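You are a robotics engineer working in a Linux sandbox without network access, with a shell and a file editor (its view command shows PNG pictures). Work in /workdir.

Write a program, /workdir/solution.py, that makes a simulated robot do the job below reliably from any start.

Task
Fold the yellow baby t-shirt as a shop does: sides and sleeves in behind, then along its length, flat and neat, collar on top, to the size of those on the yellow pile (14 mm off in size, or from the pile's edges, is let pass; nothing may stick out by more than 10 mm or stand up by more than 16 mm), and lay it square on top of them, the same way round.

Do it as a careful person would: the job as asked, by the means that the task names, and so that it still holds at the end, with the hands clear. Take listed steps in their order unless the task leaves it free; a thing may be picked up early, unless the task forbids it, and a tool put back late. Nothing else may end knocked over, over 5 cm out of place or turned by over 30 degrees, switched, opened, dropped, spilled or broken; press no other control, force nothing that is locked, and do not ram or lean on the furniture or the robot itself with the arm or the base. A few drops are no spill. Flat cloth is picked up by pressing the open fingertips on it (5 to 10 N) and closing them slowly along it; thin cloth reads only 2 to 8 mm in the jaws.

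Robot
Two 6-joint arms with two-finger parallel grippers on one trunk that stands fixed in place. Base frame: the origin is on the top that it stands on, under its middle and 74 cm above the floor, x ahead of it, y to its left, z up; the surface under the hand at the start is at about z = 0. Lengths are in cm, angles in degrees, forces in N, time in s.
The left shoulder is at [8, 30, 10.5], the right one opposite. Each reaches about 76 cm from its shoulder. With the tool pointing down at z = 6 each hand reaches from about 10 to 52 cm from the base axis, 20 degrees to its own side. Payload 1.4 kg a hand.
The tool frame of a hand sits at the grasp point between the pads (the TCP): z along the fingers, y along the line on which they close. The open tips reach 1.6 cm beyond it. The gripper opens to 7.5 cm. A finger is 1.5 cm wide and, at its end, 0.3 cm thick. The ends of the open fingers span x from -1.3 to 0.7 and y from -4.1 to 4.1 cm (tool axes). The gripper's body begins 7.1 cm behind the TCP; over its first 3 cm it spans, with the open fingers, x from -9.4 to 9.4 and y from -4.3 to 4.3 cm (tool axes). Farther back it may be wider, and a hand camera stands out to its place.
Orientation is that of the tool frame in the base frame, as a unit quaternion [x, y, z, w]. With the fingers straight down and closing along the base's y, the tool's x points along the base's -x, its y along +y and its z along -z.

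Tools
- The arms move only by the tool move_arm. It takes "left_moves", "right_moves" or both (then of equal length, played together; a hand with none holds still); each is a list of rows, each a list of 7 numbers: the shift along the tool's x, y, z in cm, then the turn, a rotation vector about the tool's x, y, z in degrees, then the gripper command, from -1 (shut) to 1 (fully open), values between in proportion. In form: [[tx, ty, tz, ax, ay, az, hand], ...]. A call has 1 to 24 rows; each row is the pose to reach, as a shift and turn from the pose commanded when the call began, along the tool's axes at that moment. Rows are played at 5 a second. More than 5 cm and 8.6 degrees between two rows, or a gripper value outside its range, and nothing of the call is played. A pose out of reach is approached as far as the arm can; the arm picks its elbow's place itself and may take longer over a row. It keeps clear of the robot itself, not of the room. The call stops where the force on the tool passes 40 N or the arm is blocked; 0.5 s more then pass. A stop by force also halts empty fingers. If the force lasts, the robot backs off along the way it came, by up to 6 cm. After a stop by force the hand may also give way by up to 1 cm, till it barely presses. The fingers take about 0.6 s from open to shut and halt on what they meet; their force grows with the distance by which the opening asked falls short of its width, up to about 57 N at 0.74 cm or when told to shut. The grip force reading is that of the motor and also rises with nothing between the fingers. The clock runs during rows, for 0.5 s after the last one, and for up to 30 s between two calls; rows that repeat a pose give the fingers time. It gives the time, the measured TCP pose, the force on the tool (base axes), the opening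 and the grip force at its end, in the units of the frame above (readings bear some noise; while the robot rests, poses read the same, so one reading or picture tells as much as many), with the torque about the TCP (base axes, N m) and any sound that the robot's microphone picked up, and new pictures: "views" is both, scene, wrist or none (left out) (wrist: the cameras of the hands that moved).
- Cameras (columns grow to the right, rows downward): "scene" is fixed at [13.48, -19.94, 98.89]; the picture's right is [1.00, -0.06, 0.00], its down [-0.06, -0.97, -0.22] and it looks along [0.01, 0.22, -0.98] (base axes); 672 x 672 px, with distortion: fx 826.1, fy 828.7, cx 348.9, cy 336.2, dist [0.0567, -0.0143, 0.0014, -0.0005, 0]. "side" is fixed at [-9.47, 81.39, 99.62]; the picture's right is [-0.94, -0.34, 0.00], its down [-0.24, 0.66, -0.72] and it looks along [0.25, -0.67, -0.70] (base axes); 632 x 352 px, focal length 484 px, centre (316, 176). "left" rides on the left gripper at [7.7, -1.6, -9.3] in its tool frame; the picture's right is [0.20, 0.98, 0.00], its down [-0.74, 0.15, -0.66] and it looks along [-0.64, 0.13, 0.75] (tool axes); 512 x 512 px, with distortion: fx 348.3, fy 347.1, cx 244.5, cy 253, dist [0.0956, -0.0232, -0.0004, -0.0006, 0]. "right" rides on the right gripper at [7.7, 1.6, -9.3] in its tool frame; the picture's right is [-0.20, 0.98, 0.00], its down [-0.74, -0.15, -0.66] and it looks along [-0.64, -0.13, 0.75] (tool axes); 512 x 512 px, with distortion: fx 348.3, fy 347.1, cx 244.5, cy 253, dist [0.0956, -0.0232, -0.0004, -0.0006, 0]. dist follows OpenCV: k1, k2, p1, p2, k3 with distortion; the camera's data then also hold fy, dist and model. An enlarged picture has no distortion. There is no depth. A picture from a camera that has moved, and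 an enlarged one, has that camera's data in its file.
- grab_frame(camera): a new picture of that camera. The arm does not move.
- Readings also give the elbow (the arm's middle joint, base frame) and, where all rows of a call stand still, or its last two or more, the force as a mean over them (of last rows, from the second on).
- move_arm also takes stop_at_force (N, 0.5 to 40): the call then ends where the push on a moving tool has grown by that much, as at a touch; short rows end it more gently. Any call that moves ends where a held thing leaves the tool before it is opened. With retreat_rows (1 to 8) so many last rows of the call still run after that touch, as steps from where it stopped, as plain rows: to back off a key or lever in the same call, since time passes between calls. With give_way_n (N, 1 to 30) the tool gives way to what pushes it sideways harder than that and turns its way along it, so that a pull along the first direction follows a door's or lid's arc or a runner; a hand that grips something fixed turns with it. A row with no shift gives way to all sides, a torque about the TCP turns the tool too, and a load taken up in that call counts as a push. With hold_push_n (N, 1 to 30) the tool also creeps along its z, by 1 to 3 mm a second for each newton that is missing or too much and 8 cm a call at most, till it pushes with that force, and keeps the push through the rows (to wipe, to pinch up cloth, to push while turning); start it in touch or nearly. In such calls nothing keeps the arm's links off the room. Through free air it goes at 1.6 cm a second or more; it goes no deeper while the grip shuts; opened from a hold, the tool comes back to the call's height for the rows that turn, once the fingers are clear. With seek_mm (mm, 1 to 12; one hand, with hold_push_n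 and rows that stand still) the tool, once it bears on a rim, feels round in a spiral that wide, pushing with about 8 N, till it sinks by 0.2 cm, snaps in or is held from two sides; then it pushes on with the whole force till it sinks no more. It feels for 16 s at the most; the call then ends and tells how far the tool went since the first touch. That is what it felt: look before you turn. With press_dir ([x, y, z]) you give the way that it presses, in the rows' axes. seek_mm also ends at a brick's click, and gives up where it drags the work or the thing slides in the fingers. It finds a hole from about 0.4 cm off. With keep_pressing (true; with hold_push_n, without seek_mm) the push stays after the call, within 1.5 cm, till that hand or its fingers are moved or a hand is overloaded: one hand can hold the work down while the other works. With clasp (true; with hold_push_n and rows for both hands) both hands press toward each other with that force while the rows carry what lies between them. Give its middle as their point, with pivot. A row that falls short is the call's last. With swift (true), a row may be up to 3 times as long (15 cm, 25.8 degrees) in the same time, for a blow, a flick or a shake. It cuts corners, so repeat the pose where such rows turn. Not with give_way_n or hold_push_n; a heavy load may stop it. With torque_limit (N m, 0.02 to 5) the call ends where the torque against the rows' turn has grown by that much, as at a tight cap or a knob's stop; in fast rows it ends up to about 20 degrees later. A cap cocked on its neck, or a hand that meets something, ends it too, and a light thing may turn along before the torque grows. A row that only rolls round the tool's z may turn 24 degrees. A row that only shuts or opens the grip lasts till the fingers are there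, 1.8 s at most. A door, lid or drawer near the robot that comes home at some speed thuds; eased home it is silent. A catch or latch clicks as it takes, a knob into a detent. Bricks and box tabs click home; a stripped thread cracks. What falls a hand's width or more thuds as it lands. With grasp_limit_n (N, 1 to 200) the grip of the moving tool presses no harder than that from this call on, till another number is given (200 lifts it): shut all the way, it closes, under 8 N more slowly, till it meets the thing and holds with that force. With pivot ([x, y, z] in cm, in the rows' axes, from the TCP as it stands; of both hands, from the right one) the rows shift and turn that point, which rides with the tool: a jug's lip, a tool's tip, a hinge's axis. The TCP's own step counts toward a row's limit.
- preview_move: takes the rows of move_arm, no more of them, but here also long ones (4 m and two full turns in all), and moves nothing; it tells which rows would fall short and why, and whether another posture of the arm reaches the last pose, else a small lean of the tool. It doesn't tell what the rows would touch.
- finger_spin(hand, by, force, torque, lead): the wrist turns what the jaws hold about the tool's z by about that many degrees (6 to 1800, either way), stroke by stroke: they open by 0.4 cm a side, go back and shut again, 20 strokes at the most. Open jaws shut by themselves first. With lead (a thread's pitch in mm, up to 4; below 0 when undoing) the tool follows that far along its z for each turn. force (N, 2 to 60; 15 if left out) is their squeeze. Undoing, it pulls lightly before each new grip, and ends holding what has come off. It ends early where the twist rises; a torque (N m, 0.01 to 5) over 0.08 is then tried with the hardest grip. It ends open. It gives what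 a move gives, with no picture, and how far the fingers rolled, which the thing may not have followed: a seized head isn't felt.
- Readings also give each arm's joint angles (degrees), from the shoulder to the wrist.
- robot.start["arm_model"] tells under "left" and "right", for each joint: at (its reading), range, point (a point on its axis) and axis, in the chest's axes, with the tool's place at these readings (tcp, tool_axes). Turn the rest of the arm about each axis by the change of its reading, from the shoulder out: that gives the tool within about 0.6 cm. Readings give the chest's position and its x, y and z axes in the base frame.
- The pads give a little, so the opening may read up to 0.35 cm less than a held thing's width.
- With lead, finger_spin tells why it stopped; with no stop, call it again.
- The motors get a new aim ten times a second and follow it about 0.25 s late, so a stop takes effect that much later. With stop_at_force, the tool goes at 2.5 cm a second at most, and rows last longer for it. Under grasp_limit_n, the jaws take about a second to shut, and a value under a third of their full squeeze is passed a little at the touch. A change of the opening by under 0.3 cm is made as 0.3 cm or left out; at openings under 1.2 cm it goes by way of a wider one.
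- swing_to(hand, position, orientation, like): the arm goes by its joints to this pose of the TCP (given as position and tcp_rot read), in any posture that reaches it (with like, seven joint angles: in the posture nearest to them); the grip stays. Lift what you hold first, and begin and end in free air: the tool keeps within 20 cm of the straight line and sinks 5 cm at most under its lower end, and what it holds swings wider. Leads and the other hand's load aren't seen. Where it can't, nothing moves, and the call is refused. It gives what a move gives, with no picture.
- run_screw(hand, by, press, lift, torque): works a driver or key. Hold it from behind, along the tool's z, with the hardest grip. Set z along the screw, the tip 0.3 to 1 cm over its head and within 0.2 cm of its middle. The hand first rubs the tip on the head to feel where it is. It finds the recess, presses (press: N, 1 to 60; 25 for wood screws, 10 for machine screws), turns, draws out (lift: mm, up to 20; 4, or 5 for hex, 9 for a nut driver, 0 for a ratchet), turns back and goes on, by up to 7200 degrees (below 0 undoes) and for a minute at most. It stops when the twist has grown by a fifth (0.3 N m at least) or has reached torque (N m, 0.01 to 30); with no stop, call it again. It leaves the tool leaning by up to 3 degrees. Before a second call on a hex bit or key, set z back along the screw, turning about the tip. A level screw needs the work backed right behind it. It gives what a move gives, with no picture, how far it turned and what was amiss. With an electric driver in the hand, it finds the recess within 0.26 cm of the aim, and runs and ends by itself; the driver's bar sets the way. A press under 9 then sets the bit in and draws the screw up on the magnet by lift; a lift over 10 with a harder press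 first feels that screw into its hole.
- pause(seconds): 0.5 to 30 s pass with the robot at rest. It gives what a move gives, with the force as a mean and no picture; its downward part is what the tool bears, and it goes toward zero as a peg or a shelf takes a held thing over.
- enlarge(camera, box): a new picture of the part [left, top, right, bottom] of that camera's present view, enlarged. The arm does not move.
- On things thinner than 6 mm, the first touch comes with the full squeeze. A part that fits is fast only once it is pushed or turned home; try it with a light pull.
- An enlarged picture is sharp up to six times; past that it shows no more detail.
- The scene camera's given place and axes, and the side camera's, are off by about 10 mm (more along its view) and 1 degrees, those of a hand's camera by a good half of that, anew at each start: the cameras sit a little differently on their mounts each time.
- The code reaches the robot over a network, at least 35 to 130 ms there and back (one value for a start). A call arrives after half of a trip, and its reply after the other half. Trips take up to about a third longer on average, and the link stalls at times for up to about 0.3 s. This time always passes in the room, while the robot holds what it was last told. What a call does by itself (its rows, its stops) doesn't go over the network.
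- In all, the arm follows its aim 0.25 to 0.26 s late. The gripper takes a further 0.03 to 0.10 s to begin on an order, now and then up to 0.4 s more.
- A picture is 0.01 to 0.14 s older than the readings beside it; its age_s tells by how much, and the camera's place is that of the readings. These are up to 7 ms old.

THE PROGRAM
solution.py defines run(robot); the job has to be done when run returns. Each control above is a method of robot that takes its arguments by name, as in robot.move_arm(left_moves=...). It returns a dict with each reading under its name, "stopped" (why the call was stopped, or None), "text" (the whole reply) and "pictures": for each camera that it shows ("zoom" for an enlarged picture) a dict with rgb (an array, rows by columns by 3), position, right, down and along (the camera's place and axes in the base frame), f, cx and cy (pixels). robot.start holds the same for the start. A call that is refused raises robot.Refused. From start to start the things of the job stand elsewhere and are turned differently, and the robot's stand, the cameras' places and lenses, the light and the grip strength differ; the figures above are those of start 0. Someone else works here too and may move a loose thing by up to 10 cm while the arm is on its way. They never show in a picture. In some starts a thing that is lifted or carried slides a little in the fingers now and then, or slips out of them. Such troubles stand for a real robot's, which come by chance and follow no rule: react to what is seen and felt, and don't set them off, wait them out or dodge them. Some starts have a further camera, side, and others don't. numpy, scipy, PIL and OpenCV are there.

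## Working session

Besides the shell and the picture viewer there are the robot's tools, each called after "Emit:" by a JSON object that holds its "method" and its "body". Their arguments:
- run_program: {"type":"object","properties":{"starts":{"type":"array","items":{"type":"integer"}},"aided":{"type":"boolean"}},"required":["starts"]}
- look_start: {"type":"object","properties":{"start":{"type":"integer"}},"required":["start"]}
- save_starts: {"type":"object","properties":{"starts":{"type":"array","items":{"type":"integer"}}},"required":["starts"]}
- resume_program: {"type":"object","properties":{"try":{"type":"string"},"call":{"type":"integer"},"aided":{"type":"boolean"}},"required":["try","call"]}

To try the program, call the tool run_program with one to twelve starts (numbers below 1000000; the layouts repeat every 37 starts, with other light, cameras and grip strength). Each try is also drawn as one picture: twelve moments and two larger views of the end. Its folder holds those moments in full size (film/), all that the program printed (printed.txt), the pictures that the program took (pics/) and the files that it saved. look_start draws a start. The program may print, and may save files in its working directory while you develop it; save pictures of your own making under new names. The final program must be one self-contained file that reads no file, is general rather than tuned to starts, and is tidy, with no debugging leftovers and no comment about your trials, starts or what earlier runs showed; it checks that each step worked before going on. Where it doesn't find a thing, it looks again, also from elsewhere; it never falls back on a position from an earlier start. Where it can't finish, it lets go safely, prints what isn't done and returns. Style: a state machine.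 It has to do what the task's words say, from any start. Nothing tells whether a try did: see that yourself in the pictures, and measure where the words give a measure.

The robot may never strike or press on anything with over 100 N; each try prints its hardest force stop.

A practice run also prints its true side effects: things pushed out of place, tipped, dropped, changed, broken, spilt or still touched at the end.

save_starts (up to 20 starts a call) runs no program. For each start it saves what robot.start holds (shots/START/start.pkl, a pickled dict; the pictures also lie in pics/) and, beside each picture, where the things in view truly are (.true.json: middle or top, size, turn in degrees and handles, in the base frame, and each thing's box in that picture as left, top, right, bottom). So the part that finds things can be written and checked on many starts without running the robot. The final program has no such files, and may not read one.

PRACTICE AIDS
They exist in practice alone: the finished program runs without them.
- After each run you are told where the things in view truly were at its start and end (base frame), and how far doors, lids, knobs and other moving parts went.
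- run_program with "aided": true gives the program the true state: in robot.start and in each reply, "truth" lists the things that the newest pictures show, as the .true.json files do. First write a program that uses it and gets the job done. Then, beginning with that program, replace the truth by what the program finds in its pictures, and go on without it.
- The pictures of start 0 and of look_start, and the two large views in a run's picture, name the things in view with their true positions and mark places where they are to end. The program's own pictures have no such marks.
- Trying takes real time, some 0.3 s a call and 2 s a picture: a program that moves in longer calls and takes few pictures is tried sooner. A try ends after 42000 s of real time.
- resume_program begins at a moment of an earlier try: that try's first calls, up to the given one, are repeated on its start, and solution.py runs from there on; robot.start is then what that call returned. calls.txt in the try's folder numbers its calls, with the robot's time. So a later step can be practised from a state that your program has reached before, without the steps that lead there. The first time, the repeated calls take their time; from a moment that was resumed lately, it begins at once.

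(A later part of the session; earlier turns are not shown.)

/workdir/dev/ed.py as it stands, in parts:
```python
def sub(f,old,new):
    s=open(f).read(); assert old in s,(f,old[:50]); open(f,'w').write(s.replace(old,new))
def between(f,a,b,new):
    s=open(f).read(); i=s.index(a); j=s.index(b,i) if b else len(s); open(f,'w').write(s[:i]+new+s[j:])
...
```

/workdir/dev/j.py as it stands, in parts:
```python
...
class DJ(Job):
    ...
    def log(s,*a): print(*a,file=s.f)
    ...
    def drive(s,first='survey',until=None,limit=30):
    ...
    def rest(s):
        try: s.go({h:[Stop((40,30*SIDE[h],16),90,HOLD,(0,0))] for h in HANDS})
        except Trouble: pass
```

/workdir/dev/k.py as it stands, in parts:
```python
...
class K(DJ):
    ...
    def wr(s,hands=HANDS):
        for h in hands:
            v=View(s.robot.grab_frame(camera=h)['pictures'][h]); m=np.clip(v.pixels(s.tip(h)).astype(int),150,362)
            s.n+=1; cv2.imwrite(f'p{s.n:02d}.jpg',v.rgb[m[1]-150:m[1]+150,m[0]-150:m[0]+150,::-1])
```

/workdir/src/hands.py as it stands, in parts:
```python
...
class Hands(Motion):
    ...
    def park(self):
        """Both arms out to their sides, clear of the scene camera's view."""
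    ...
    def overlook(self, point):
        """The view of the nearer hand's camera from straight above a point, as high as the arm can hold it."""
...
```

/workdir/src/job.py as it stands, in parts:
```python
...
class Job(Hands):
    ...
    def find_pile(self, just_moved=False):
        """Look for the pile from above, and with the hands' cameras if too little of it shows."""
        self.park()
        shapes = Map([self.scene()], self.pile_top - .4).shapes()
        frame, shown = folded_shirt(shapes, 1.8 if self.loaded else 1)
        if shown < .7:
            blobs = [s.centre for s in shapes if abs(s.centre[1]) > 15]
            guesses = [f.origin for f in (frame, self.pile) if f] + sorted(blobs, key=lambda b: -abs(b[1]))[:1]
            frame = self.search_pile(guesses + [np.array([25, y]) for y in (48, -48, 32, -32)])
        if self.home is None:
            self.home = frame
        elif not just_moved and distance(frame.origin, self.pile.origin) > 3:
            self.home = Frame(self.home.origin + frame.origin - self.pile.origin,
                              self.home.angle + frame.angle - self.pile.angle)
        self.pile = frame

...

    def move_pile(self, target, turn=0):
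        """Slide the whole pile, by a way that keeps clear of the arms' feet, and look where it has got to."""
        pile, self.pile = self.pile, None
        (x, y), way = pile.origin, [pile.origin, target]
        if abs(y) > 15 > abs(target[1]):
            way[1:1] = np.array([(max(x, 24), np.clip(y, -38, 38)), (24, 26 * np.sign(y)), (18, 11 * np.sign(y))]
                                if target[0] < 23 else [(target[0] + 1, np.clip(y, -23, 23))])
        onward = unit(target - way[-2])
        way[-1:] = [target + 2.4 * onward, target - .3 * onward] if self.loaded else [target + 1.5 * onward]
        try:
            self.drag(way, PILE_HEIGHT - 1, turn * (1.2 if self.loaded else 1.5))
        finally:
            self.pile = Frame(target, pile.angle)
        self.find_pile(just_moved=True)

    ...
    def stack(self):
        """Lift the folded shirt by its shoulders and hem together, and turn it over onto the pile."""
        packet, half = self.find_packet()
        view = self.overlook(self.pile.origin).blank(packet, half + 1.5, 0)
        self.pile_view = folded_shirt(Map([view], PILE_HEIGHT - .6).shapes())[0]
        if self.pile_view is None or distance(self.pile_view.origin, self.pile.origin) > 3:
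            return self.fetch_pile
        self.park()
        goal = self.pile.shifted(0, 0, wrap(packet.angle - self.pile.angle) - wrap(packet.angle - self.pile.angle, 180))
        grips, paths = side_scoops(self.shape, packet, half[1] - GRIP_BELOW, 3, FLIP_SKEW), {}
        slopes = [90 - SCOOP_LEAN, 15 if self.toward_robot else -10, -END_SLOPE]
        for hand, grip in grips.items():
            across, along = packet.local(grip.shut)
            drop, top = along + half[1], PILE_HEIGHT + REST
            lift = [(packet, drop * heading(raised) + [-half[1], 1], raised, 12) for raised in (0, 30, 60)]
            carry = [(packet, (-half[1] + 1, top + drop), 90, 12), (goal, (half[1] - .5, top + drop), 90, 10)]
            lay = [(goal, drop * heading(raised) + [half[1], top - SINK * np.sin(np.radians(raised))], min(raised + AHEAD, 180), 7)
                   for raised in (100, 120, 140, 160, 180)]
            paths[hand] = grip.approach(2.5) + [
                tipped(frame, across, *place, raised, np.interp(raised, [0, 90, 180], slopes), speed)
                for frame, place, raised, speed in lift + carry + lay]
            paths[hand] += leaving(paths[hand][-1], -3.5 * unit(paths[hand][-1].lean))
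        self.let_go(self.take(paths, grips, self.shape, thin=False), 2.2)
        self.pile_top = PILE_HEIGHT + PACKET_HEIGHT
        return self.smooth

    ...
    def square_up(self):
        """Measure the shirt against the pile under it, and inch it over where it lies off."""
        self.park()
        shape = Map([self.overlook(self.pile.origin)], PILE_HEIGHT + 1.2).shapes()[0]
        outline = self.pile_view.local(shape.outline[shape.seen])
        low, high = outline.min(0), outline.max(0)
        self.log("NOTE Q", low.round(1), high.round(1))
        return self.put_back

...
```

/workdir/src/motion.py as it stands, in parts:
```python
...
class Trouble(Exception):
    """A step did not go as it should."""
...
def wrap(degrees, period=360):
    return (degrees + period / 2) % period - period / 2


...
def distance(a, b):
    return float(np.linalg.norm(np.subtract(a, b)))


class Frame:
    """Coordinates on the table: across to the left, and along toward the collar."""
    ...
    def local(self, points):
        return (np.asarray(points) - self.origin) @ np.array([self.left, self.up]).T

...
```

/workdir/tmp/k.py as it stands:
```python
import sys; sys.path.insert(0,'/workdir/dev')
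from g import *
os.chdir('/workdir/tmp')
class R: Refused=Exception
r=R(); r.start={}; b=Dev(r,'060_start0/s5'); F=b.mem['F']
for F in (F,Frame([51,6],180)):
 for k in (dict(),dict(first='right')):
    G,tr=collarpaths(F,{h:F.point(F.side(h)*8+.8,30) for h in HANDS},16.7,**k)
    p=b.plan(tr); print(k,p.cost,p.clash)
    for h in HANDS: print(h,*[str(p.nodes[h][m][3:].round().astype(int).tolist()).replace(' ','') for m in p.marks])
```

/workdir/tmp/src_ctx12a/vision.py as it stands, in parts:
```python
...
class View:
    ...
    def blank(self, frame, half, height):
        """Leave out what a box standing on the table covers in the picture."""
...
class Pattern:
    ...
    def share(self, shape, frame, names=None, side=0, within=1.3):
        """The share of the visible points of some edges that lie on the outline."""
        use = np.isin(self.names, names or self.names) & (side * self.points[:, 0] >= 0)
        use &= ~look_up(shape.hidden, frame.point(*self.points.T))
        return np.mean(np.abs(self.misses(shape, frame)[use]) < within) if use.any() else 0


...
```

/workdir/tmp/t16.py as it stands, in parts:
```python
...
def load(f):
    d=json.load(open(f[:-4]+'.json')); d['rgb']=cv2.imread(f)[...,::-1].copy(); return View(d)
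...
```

```bash
cd /workdir && cat dev/j.py && cat dev/k.py && cat solution.py && cat tmp/stub.py && cat dev/ed.py && cat tmp/t16.py
```

```text
"""dev harness round src/job.py"""
import sys,os,time,pickle,traceback; sys.path[:0]=['/workdir/src','/workdir/dev']
from job import *
import job,hands,vision
from h import variant,startno,Proxy,A
class DJ(Job):
    def __init__(s,robot,state=None):
        s.f=open('log.txt','w',buffering=1); s.t0=time.time(); s.n=0; s.keep=[]
        if not state: Job.__init__(s,Proxy(robot)); return
        s.robot=Proxy(robot); d=pickle.load(open(state if state[0]=='/' else '/workdir/runs/'+state+'.pkl','rb')); s.robot.calls=d.pop('calls'); s.robot.truth=d.pop('truth'); s.astray=set(); s.__dict__.update(d)
    def log(s,*a): print(*a,file=s.f)
    def save(s,name):
        d={k:v for k,v in s.__dict__.items() if k not in('f','robot','t0','keep','watch')}; d['reading']={k:v for k,v in s.reading.items() if k!='pictures'}
        pickle.dump(dict(d,calls=s.robot.calls,truth=s.robot.truth),open(name+'.pkl','wb'))
    def plan(s,paths):
        t=time.process_time(); p=super().plan(paths); s.last=p; return p
    def play(s,plan,*a,**k):
        if plan.done==0: s.log(f'  plan cost={plan.cost:.0f} clash={plan.clash:.1f}')
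        super().play(plan,*a,**k)
    def send(s,nodes,**k):
        try: super().send(nodes,**k)
        finally:
            s.log(f"  #{s.robot.calls} t={s.reading['time_s']:.0f} w={time.time()-s.t0:.0f}",*[f"|{h[0]} {s.tip(h).round(1)} d={(s.tip(h)-s.aim[h][:3]).round(1)} {s.aim[h][3:].round()} o={s.opening(h)} f={s.reading[h+'_force'][2]}" for h in nodes])
    def rejoined(s,nodes): s.log('DETOUR',[l[:150] for l in s.reading['text'].split('\n') if 'reach' in l]); return super().rejoined(nodes)
    def pinch(s,grips):
        c=s.robot.calls
        try: super().pinch(grips)
        finally: s.log('PINCH calls',s.robot.calls-c,*[(h[0],s.opening(h)) for h in grips])
    def offset(s,h,shape):
        o=super().offset(h,shape); s.log('OFFSET',h,o.round(2)); return o*getattr(s,'trust',1)
    def things(s): t=s.robot.truth; return [] if not t else t['things'] if isinstance(t,dict) else t
    def find_pile(s,**k):
        super().find_pile(**k); P=[x for x in s.things() if x['name'].startswith('folded')]; s.log('PILE',s.pile.origin.round(1),round(s.pile.angle%360),*[(x['centre'],x['yaw']+90) for x in P if x['centre'][2]>4])
    def find_shirt(s,*a,**k):
        sh=super().find_shirt(*a,**k); s.n+=1; v=sh.map.view; c=s.place.point(0,17) if s.place else sh.centre; s.picture(f'p{s.n:02d}',v,Frame(*((c,0) if sh.area>400 or not s.open_sides==[] or s.shape is None or sh.map.height<1 else (sh.centre,0))),26 if sh.map.height<1 else 15,sh.map.height,sh)
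        x=[x for x in s.things() if x['name'].startswith('yellow baby')]; s.log('SHIRT',s.n,round(sh.area),*[f"top={t['top_z']} z={t['centre'][2]} open={t['lies_open']}" for t in x]); return sh
    def picture(s,name,v,F,half,z,sh=None,n=420):
        U,L=np.meshgrid(np.linspace(half,-half,n),np.linspace(half,-half,n),indexing='ij'); im=cv2.remap(v.rgb,v.pixels(np.dstack([F.point(L,U),np.full(U.shape,z)])).astype(np.float32),None,cv2.INTER_CUBIC)
        if sh is not None:
            for l in ((half-F.local(sh.outline[::4]))*n/2/half).astype(int): cv2.circle(im,tuple(int(x) for x in l),0,(255,0,0),-1)
        cv2.imwrite(name+'.jpg',im[...,::-1])
    def stacked(s,name):
        s.park(); s.n+=1; s.picture(f'p{s.n:02d}',s.scene(),Frame(s.pile.origin,0),15,7.6)
        T=s.things(); x=[x for x in T if x['name'].startswith('yellow baby')]; P=[p for p in T if p['name'].startswith('folded') and p['centre'][2]>4]
        F=Frame(P[0]['centre'][:2],P[0]['yaw']+90) if P else s.pile
        if x: s.log('NOTE',name,'top',x[0]['top_z'],'mid',F.local(x[0]['centre'][:2]).round(1),'neck',F.local(x[0]['neck'][:2]).round(1),'corners',[(*F.local(c[:2]).round(1).tolist(),c[2]) for c in x[0]['corners']],'pile',F.origin,F.angle)
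    def smooth(s): s.stacked('laid'); return super().smooth()
    def square_up(s): s.stacked('square'); return super().square_up()
    def overlook(s,p):
        v=super().overlook(p); s.n+=1; cv2.imwrite(f'p{s.n:02d}.jpg',v.rgb[...,::-1]); s.log('OVER',np.round(p),v.position.round(1)); return v
    def recal(s): s.park(); s.calibration=Calibration(s.robot.grab_frame(camera='scene')['pictures']['scene'])
    def side(s,name,c,half=25):
        try: v=View(s.robot.grab_frame(camera='side')['pictures']['side'])
        except Exception: return
        m=v.pixels(A(c,float)); r=min(170,half*v.lens[0,0]/distance(c,v.position)); m=np.clip(m,r,A(v.rgb.shape[1::-1])-r)
        cv2.imwrite(name+'.jpg',cv2.resize(s.robot.enlarge(camera='side',box=[int(x) for x in(*(m-r),*(m+r))])['pictures']['zoom']['rgb'],(500,500))[...,::-1])
    def drive(s,first='survey',until=None,limit=30):
        state=getattr(s,first); errs=0
        for k in range(limit):
            name=s.name=state.__name__; s.log('STATE',name,'call',s.robot.calls); s.save(f'{name}_{s.robot.calls}')
            if name==until: break
            try: state=state()
            except Trouble as e:
                s.log('TROUBLE',e); print('TROUBLE',name,str(e)[:80]); errs+=1
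                if errs>2: break
                try: s.shift({h:(0,0,0) for h in HANDS},opening=4)
                except Trouble: pass
            if state is None: break
    watch={}; name=""
    def snap(s,hands,half=16):
        c=np.mean([s.tip(h) for h in hands],0); s.n+=1
        if len(hands)==1:
            h=next(iter(hands)); cv2.imwrite(f'p{s.n:02d}.jpg',s.robot.grab_frame(camera=h)['pictures'][h]['rgb'][...,::-1]); s.n+=1
        s.side(f'p{s.n:02d}',[c[0],c[1],max(c[2]-6,2)],half)
    def let_go(s,plan,opening=2):
        W=s.watch.get(s.name,())
        for i in W:
            if 0<=i<len(plan.marks)-3: s.play(plan,i); s.snap(plan.nodes)
        s.play(plan,-3)
        if -3 in W: s.snap(plan.nodes)
        s.shift({h:(0,0,0) for h in plan.nodes},opening=opening)
        if -2 in W: s.snap(plan.nodes)
        s.play(plan)
        if -1 in W: s.snap(plan.nodes)
    def rest(s):
        try: s.go({h:[Stop((40,30*SIDE[h],16),90,HOLD,(0,0))] for h in HANDS})
        except Trouble: pass
"""flip study"""
from j import *
class Done(Exception): pass
class K(DJ):
    def snap(s,hands,half=14):
        c=np.mean([s.tip(h) for h in hands],0)
        s.n+=1; s.picture(f'p{s.n:02d}',s.scene(),Frame(c[:2],0),13,c[2])
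        if s.stop_at is not None and s.last.done>=s.last.marks[s.stop_at]: raise Done
    stop_at=None
    def wr(s,hands=HANDS):
        for h in hands:
            v=View(s.robot.grab_frame(camera=h)['pictures'][h]); m=np.clip(v.pixels(s.tip(h)).astype(int),150,362)
            s.n+=1; cv2.imwrite(f'p{s.n:02d}.jpg',v.rgb[m[1]-150:m[1]+150,m[0]-150:m[0]+150,::-1])
import sys; sys.path.insert(0,'/workdir/dev')
from k import *
import job
class X(K):
    def pinch(s,grips): super().pinch(grips); s.wr()
def run(robot):
    b=X(robot,'093_start27/stack_103'); b.n=0; b.watch=dict(stack=(6,))
    try:
        b.drive('stack',until='put_back',limit=14)
        b.pat(b.pile,TOP_PATS,6.1,7.5,b.pile.shifted(.6,0)); b.drive('square_up',until='put_back')
    except Done: pass
    except Exception: b.log(traceback.format_exc()); print('CRASH')
    b.rest()
import sys; sys.path.insert(0,'/workdir/dev')
from j import *
def run(robot):
    b=DJ(robot)
    try: b.drive(limit=45); b.save(f'end_{b.robot.calls}')
    except Exception: b.log(traceback.format_exc()); print('CRASH')
    b.rest()
def sub(f,old,new):
    s=open(f).read(); assert old in s,(f,old[:50]); open(f,'w').write(s.replace(old,new))
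def between(f,a,b,new):
    s=open(f).read(); i=s.index(a); j=s.index(b,i) if b else len(s); open(f,'w').write(s[:i]+new+s[j:])
M,V,H,J=('/workdir/src/'+n+'.py' for n in('motion','vision','hands','job')); D='/workdir/dev/j.py'
import sys; sys.path.insert(0,'/workdir/dev')
from j import *
import json,glob
def load(f):
    d=json.load(open(f[:-4]+'.json')); d['rgb']=cv2.imread(f)[...,::-1].copy(); return View(d)
if __name__=='__main__':
  f=sorted(glob.glob('/workdir/runs/102_start27/pics/*right.png'))[0]; v=load(f).blank(Frame((17.6,-1),180),A([8.85,9.2])+1.5,0)
  m=Map([v],5.4); S=m.shapes(); print([(round(s.area),s.centre.round(1)) for s in S])
  s=S[0].top(); d=s.print_frame(); print(s.area,d and (d.origin,d.angle))
  if d:
    fr=FOLDED.fit(s,d.angle+np.arange(-40,41,10)); print(fr.origin,fr.angle,FOLDED.share(s,fr,within=1),fr.local(d.origin)); o=fr.local(s.outline[s.seen]); print(o.min(0),o.max(0))
  pal=A([[0,0,0],[120,80,40],[255,255,0],[255,0,255],[128,128,128]],np.uint8)
  im=np.hstack([m.rgb,pal[m.labels],np.dstack([s.mask*255]*3).astype(np.uint8)][:0]+[x[130:300,260:420][::-1,::-1] for x in(m.rgb,pal[m.labels],np.dstack([s.mask*255]*3).astype(np.uint8))])
  cv2.imwrite('/workdir/tmp/a.jpg',cv2.resize(im,None,fx=2,fy=2)[...,::-1])
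```

```bash
cd /workdir && cp -r src tmp/src_ctx13a && cat > tmp/e.py <<'E'
import sys; sys.path.insert(0,'/workdir/dev')
from ed import *
between(J,'''        view = self.overlook(self.pile.origin).blank(packet, half + 1.5, 0)''','''        self.park()
        goal = self.pile.shifted''','''        self.pile_view = FOLDED.fit(self.from_above(PILE_HEIGHT - .6, packet, half), self.pile.angle + np.arange(-5, 6, 5))
        self.log("NOTE V", self.pile.local(self.pile_view.origin).round(1), round(wrap(self.pile_view.angle - self.pile.angle), 1))
        if distance(self.pile_view.origin, self.pile.origin) > 3:
            return self.fetch_pile
''')
sub(J,'''    def move_pile(self''','''    def from_above(self, height, beside=None, half=None):
        """The outline of the pile's top as a hand's camera sees it from straight above."""
        view = self.overlook(self.pile.origin)
        if beside is not None:
            view.blank(beside, half + .8, 0)
        shapes = [s for s in Map([view], height).shapes() if distance(s.centre, self.pile.origin) < 8]
        if not shapes:
            raise Trouble("the pile is not where it was")
        return shapes[0]

    def move_pile(self''')
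sub(J,"shape = Map([self.overlook(self.pile.origin)], PILE_HEIGHT + 1.2).shapes()[0]","shape = self.from_above(PILE_HEIGHT + 1.2)")
E
python3 tmp/e.py && cat > tmp/t17.py <<'E'
from t16 import *
f=sorted(glob.glob('/workdir/runs/102_start27/pics/*right.png'))[0]; v=load(f).blank(Frame((17.6,-1),180),A([8.85,9.2])+.8,0)
s=Map([v],5.4).shapes()[0]; fr=FOLDED.fit(s,np.arange(-5,6,5)); print(fr.origin,fr.angle,FOLDED.share(s,fr,within=1)); o=fr.local(s.outline[s.seen]); print(o.min(0),o.max(0))
E
cd tmp && python3 t17.py; grep -m3 PILE ../runs/102_start27/log.txt; cat ../dev/sum.py ../dev/last.py
```

```text
[38.19898047  0.03952377] -2.732151000667169 0.9298245614035088
[-7.79547536 -7.97059979] [7.83196524 8.20410418]
PILE [37.8 -0.1] 357
PILE [37.8 -0.1] 357
PILE [37.8 -0.1] 357
import sys,glob,re
for r in sorted(glob.glob(f'/workdir/runs/{sys.argv[1]}*'),key=lambda r:(int(r.split("start")[-1].split("_")[0]),r)):
    o=[]
    for l in open(r+'/log.txt'):
        w=l.split()
        if l.startswith('STATE'): o.append(f'>{w[1][:7]}@{w[3]}')
        elif l.startswith('DETOUR'): m=re.search(r'(left|right) hand.*\(row \d+: ([^;]*)',l); o.append('D:'+(m.group(1)[0]+m.group(2)[-12:] if m else ''))
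        elif l.startswith('PINCH') and w[2]!='1': o.append('P'+w[2])
        elif l.startswith('OFFSET') and '-o' in sys.argv: o.append(re.sub(r'\s+',',',l[12:].strip()))
        elif l.startswith('TROUBLE'): o.append('!'+l[8:50].strip())
        elif l.startswith('NOTE'): o.append(l[5:].strip())
        elif re.match(r'\w*Error',l): o.append(l[:100].strip())
    print(r.split('start')[-1],*[x for i,x in enumerate(o) if i==0 or x!=o[i-1]])
import sys,glob,os,cv2,numpy as np
# last.py RUN N : the last N looks of each start
T=[]; n=int(sys.argv[2]); s=int(os.environ.get('S',230))
for r in sorted(glob.glob(f'/workdir/runs/{sys.argv[1]}*'),key=lambda r:(int(r.split("start")[-1].split("_")[0]),r)):
    F=sorted(glob.glob(r+'/'+os.environ.get('G','p*')+'.jpg'))[-n:]
    for f in F: im=cv2.resize(cv2.imread(f),(s,s),interpolation=cv2.INTER_AREA); cv2.putText(im,r.split("start")[-1]+os.path.basename(f)[:-4],(3,16),0,.55,(0,0,255),2); T.append(im)
    T+=[np.zeros((s,s,3),np.uint8)]*((n-len(F))*(len(glob.glob(f"/workdir/runs/{sys.argv[1]}*"))>1))
c=min(len(T),int(os.environ.get('C',6))); T+=[0*T[0]]*(-len(T)%c)
cv2.imwrite('/workdir/tmp/a.jpg',np.vstack([np.hstack(T[i:i+c]) for i in range(0,len(T),c)]),[1,92])
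```

Emit:
{"method": "run_program", "body": {"starts": [27]}}

```text
start 27: the program ran to its end; ended at 86 s after 30 calls; force stops 0; side effects: none; picture: runs/103_start27/film.png
truly, at the start (base frame, cm): yellow baby t-shirt middle [17.8, 2.9, 1.7], its own corners (two of the hem, then the upper outer ends) [[21.2, 5.6, 0.2], [17.1, 5.1, 0.2], [19.8, -7.1, 0.2], [11.0, 6.1, 1.2]], the middle of its top edge [20.7, 11.2, 0.3], 35% lying open; folded baby t-shirt middle [31.0, -23.9, 5.0], turned -124.0 degrees; folded baby t-shirt middle [30.6, -24.7, 3.0], turned -123.0 degrees; folded baby t-shirt middle [31.4, -24.3, 1.0], turned -125.0 degrees
truly, at the end (base frame, cm): yellow baby t-shirt middle [17.8, 2.9, 1.7], its own corners (two of the hem, then the upper outer ends) [[21.2, 5.6, 0.2], [17.1, 5.1, 0.2], [19.8, -7.1, 0.2], [11.0, 6.1, 1.2]], the middle of its top edge [20.7, 11.2, 0.3], 35% lying open; folded baby t-shirt middle [31.0, -23.9, 5.0], turned -124.0 degrees; folded baby t-shirt middle [30.6, -24.7, 3.0], turned -123.0 degrees; folded baby t-shirt middle [31.4, -24.3, 1.0], turned -125.0 degrees; camomile sample pack middle [24.5, 54.5, 1.2], turned -88.0 degrees
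TROUBLE stack the pile is not where it was
TROUBLE stack the pile is not where it was
TROUBLE stack the pile is not where it was
TROUBLE square_up the pile is not where it was
TROUBLE square_up the pile is not where it was
TROUBLE square_up the pile is not where it was
```

Emit:
{"method": "resume_program", "body": {"try": "093_start27", "call": 103}}

```text
start 27: the program ran to its end; ended at 409 s after 47 calls; force stops 0; side effects: tee pile was pushed out of place; picture: runs/104_start27/film.png
truly, at the start (base frame, cm): yellow baby t-shirt middle [17.8, 2.9, 1.7], its own corners (two of the hem, then the upper outer ends) [[21.2, 5.6, 0.2], [17.1, 5.1, 0.2], [19.8, -7.1, 0.2], [11.0, 6.1, 1.2]], the middle of its top edge [20.7, 11.2, 0.3], 35% lying open; folded baby t-shirt middle [31.0, -23.9, 5.0], turned -124.0 degrees; folded baby t-shirt middle [30.6, -24.7, 3.0], turned -123.0 degrees; folded baby t-shirt middle [31.4, -24.3, 1.0], turned -125.0 degrees
truly, at the end (base frame, cm): yellow baby t-shirt middle [36.8, 0.1, 7.1], its own corners (two of the hem, then the upper outer ends) [[42.2, 4.7, 6.9], [43.6, -4.1, 7.1], [39.3, 3.2, 6.7], [41.0, -1.3, 7.1]], the middle of its top edge [45.8, -0.6, 6.5], 30% lying open; folded baby t-shirt middle [37.9, 0.3, 5.0], turned -93.0 degrees; folded baby t-shirt middle [38.0, -0.7, 3.0], turned -92.0 degrees; camomile sample pack middle [24.5, 54.5, 1.2], turned -88.0 degrees; folded baby t-shirt middle [38.6, -0.3, 1.0], turned -95.0 degrees
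truly, parts that move: teal sample box inner wall turns from 90 (shut) to 0 (open) degrees: -0 at the start, -0 to -0 on the way, -0 at the end; teal sample box wall top turns from 90 (shut) to 0 (open) degrees: -0 at the start, -0 to -0 on the way, -0 at the end; teal sample box front wall turns from 90 (shut) to 0 (open) degrees: -0 at the start, -0 to -0 on the way, -0 at the end; teal sample box right front ear turns from 90 (shut) to 0 (open) degrees: -0 at the start, -0 to -0 on the way, -0 at the end; teal sample box left side turns from 90 (shut) to 0 (open) degrees: 0 at the start, 0 to 0 on the way, 0 at the end
```

```bash
cd /workdir && grep -E "NOTE|PINCH|TROUBLE|STATE" runs/104_start27/log.txt | cut -c1-260; S=300 C=4 python3 dev/last.py 104 12
```

```text
STATE stack call 103
NOTE K [17.7 18.5] -181
NOTE V [0.7 0.2] 1.0
PINCH calls 3 ('l', 0.49) ('r', 0.68)
STATE smooth call 120
NOTE laid top 3.1 mid [ -1.9 -18.5] neck [ -3.6 -27.9] corners [(5.8, -26.1, 2.2), (-8.2, -28.3, 0.2), (-9.1, -10.5, 1.9), (6.4, -11.8, 0.8)] pile [37.78127583 -0.08619208] -2.638695961165155
STATE square_up call 138
NOTE square top 3.1 mid [ -1.9 -18.5] neck [ -3.6 -27.9] corners [(5.8, -26.1, 2.2), (-8.2, -28.3, 0.2), (-9.1, -10.5, 1.9), (6.4, -11.8, 0.8)] pile [37.78127583 -0.08619208] -2.638695961165155
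NOTE Q [-8.7 -8.9] [8.6 7.9]
STATE put_back call 141
STATE square_up call 146
NOTE square top 3.1 mid [ -1.9 -18.5] neck [ -3.6 -27.9] corners [(5.8, -26.1, 2.2), (-8.2, -28.3, 0.2), (-9.1, -10.5, 1.9), (6.4, -11.8, 0.8)] pile [37.78127583 -0.08619208] -2.638695961165155
NOTE Q [-8.7 -9. ] [8.6 8.1]
STATE put_back call 149
```

View /workdir/tmp/a.jpg

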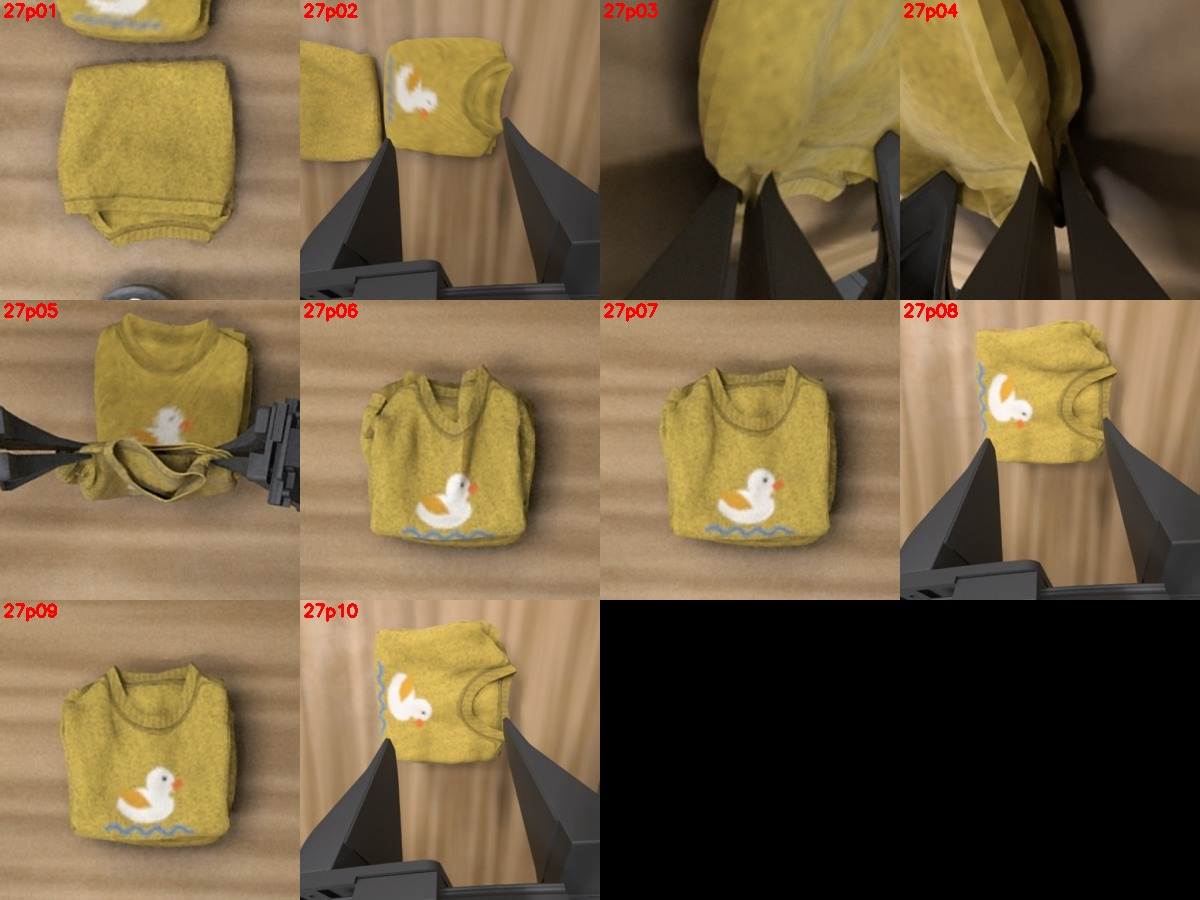

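```bash
cd /workdir; ls runs/086_start22/*.pkl | xargs -n1 basename | tr '\n' ' '; cat dev/h.py; cat > solution.py <<'E'
import sys; sys.path.insert(0,'/workdir/dev')
from k import *
import job
class X(K):
    def pinch(s,grips): super().pinch(grips); s.wr()
def run(robot):
    b=X(robot,'086_start22/fold_length_91'); b.n=0; b.watch=dict(stack=(6,)); b.toward_robot=True; b.pile_view=None
    try:
        b.drive('press_sides',limit=24)
    except Done: pass
    except Exception: b.log(traceback.format_exc()); print('CRASH')
    b.rest()
E
```

```text
check_sides_76.pkl check_sides_85.pkl check_stack_128.pkl end_154.pkl fetch_pile_114.pkl fetch_pile_118.pkl fold_length_91.pkl fold_side_69.pkl fold_side_78.pkl look_over_10.pkl look_over_20.pkl look_over_30.pkl look_over_41.pkl look_over_45.pkl look_over_55.pkl look_over_67.pkl look_over_7.pkl press_101.pkl press_sides_87.pkl put_back_136.pkl put_back_150.pkl smooth_132.pkl spread_12.pkl spread_22.pkl spread_43.pkl spread_47.pkl spread_8.pkl stack_119.pkl survey_0.pkl survey_5.pkl turn_over_32.pkl turn_over_57.pkl turn_packet_108.pkl turn_packet_112.pkl """dev harness round src/motion.py"""
import sys,os,time,pickle; sys.path[:0]=['/workdir/src','/workdir/dev']
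from motion import *
from lib import project,topview,rigid2
from tv import grid
A=np.array
REF=[[21.0, 5.8, 0.2], [18.4, 2.6, 0.2], [28.9, -4.2, 0.2], [13.4, -1.0, 1.2],[16.7, 9.4, 0.3]]
def startno(): return int(os.getcwd().split('start')[-1].split('_')[0]) if 'start' in os.getcwd() else 0
def variant():
    import fcntl
    with open('/workdir/tmp/queue','r+') as f:
        fcntl.flock(f,fcntl.LOCK_EX); L=f.read().split('\n'); f.seek(0); f.truncate(); f.write('\n'.join(L[1:]))
    print('variant',L[0]); return eval('dict('+L[0]+')')
class Proxy:
    def __init__(s,robot): s._r=robot; s.start=robot.start; s.Refused=robot.Refused; s.calls=0; s.truth=robot.start.get('truth')
    def __getattr__(s,n):
        def f(**k):
            r=getattr(s._r,n)(**k); s.calls+=1
            if r.get('truth'): s.truth=r['truth']
            return r
        return f
class Dev(Motion):
    def __init__(s,robot,state=None):
        s.f=open('log.txt','w',buffering=1); s.t0=time.time(); s.mem={}; s.start=startno(); s.tag=''
        if not state: return super().__init__(Proxy(robot))
        s.robot=Proxy(robot); d=pickle.load(open('/workdir/runs/'+state+'.pkl','rb')); s.robot.calls,s.robot.truth=d.pop('calls'),d.pop('truth'); s.__dict__.update(d); s.pile_top=6
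        if not isinstance(s.pile,Frame): s.pile=Frame(s.mem['pile'][:2],s.mem['pyaw']+90)
    def log(s,*a): print(*a,file=s.f)
    def save(s,name):
        s.log('SAVE',name,s.robot.calls); pickle.dump(dict({k:getattr(s,k) for k in('arm','aim','grip','reading','mem','pile')},calls=s.robot.calls,truth=s.robot.truth),open(name+'.pkl','wb'))
    def things(s): t=s.robot.truth; return t['things'] if isinstance(t,dict) else t
    def shirt(s): return next((x for x in s.things() if x['name'].startswith('yellow baby')),None)
    def plan(s,paths):
        t=time.process_time(); p=super().plan(paths); s.log(f'  plan cost={p.cost:.1f} clash={p.clash:.1f} cpu={time.process_time()-t:.1f}'); return p
    def send(s,nodes,**k):
        try: super().send(nodes,**k)
        except Trouble as e: s.log('TROUBLE',e,[l for l in s.reading['text'].split('\n') if 'reach' in l]); raise
        finally:
            s.log(f"{s.tag} #{s.robot.calls} t={s.reading['time_s']} w={time.time()-s.t0:.0f}",*[f"| {h[0]} {s.tip(h).round(1)} d={(s.tip(h)-s.aim[h][:3]).round(1)} {s.aim[h][3:].round()} o={s.opening(h)}" for h in nodes])
    def cam(s,c):
        if c not in s.mem: s.mem[c]={k:v for k,v in s.robot.grab_frame(camera=c)['pictures'][c].items() if k!='rgb'}
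        return s.mem[c]
    def zoom(s,name,c,half=24,z=0):
        cam=s.cam('scene'); u=project(cam,A([[c[0]+i*half,c[1]+j*half,z] for i in(-1,1) for j in(-1,1)])); m=project(cam,at(c,z))[0]; r=min(335,np.linalg.norm(u[0]-u[1])*.58)
        m=np.clip(m,r,672-r); p=s.robot.enlarge(camera='scene',box=[int(v) for v in(*(m-r),*(m+r))])['pictures']['zoom']
        x,y,res=(c[0]-half,c[0]+half),(c[1]-half,c[1]+half),300/half
        cv2.imwrite(name+'.jpg',grid(topview(p,z,x,y,res),x,y,res)[...,::-1])
        x=s.shirt() if s.robot.truth else None
        if x: s.log('   truth',name,*[f'{k}={x[k]}'.replace(' ','') for k in('centre','top_z','own_corners','neck','lies_open','corners') if k in x])
    def sideview(s,name,c,half=15):
        cam=s.cam('side'); m=project(cam,A(c,float))[0]; r=min(170,half*cam['f']/distance(c,cam['position'])); m=np.clip(m,r,[632-r,352-r])
        cv2.imwrite(name+'.jpg',cv2.resize(s.robot.enlarge(camera='side',box=[int(v) for v in(*(m-r),*(m+r))])['pictures']['zoom']['rgb'],(600,600))[...,::-1])
    def approach(s,tracks,z=-.8,lean=None):
        """tracks: hand -> [(point,jaws), stops...]"""
        paths={}
        for h,t in tracks.items():
            p,j=t[0]
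            l=lean[h] if lean else (0,0); paths[h]=[Stop(at(p,9),j,FREE,l),Stop(at(p,max(z,0)+3.3),j,TOUCH,l),Stop(at(p,z),j,TOUCH,l,speed=9)]+list(t[1:])
        return s.plan(paths)
    def pinch(s,plan,op=4,over=1):
        hands=list(plan.nodes); s.tag='down'; s.play(plan,2,opening=op); todo=hands
        for k in range(3):
            s.tag='close'; s.shift({h:[0,0,-.03*(over>1)*over] for h in todo},rows=over,opening=0,over=over)
            s.log('PINCH',k,over,*[(h,s.opening(h)) for h in todo])
            todo=[h for h in todo if s.opening(h)<.1]
            if not todo: return
            s.tag='retry'; s.shift({h:[0,0,2.5] for h in todo},rows=2); s.shift({h:[0,0,0] for h in todo},opening=op+1); s.shift({h:[0,0,-2.8] for h in todo},rows=3)
        raise Trouble('pinch')
    def release(s,op=3,hands=HANDS):
        s.tag='open'; s.shift({h:[0,0,0] for h in hands},opening=op)
    def park(s,hands=HANDS,up=7):
        s.tag='park'; s.go({h:[Stop(s.aim[h][:3]+[0,0,up],s.aim[h][3]+90,HOLD),Stop([27,SIDE[h]*42,14],None)] for h in hands})
```

Emit:
{"method": "resume_program", "body": {"try": "086_start22", "call": 91, "aided": true}}

```text
start 22: the program ran to its end; ended at 377 s after 75 calls; force stops 0; side effects: baby tee is still touched; picture: runs/105_start22/film.png
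truly, at the start (base frame, cm): yellow baby t-shirt middle [24.3, -2.8, 1.7], its own corners (two of the hem, then the upper outer ends) [[23.6, -7.1, 0.2], [26.3, -4.0, 0.2], [16.2, 3.3, 0.2], [31.6, -0.7, 1.2]], the middle of its top edge [27.7, -10.9, 0.3], 35% lying open; folded baby t-shirt middle [30.1, 31.6, 5.0], turned 65.0 degrees; folded baby t-shirt middle [30.3, 32.9, 3.0], turned 66.0 degrees; folded baby t-shirt middle [29.6, 32.4, 1.0], turned 63.0 degrees; rose sample pack middle [25.0, -54.5, 1.2], turned 85.0 degrees; camomile sample pack middle [15.5, -54.5, 1.2], turned 92.0 degrees
truly, at the end (base frame, cm): yellow baby t-shirt middle [43.5, 25.2, 1.5], its own corners (two of the hem, then the upper outer ends) [[34.2, 20.0, 1.8], [41.9, 30.0, 15.8], [48.6, 21.7, -0.8], [48.0, 26.9, -4.3]], the middle of its top edge [45.0, 25.5, -11.9], 20% lying open; folded baby t-shirt middle [29.9, 33.0, 5.0], turned 65.0 degrees; folded baby t-shirt middle [30.2, 34.3, 3.0], turned 66.0 degrees; folded baby t-shirt middle [29.5, 33.8, 1.0], turned 64.0 degrees; aloe sample pack middle [34.5, -54.5, 1.2], turned 94.0 degrees; rose sample pack middle [25.0, -54.5, 1.2], turned 85.0 degrees; camomile sample pack middle [15.5, -54.5, 1.2], turned 92.0 degrees
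TROUBLE fold_length the fingers do not get hold of the cloth
TROUBLE fold_length the fingers do not get hold of the cloth
TROUBLE fold_length the fingers do not get hold of the cloth
```

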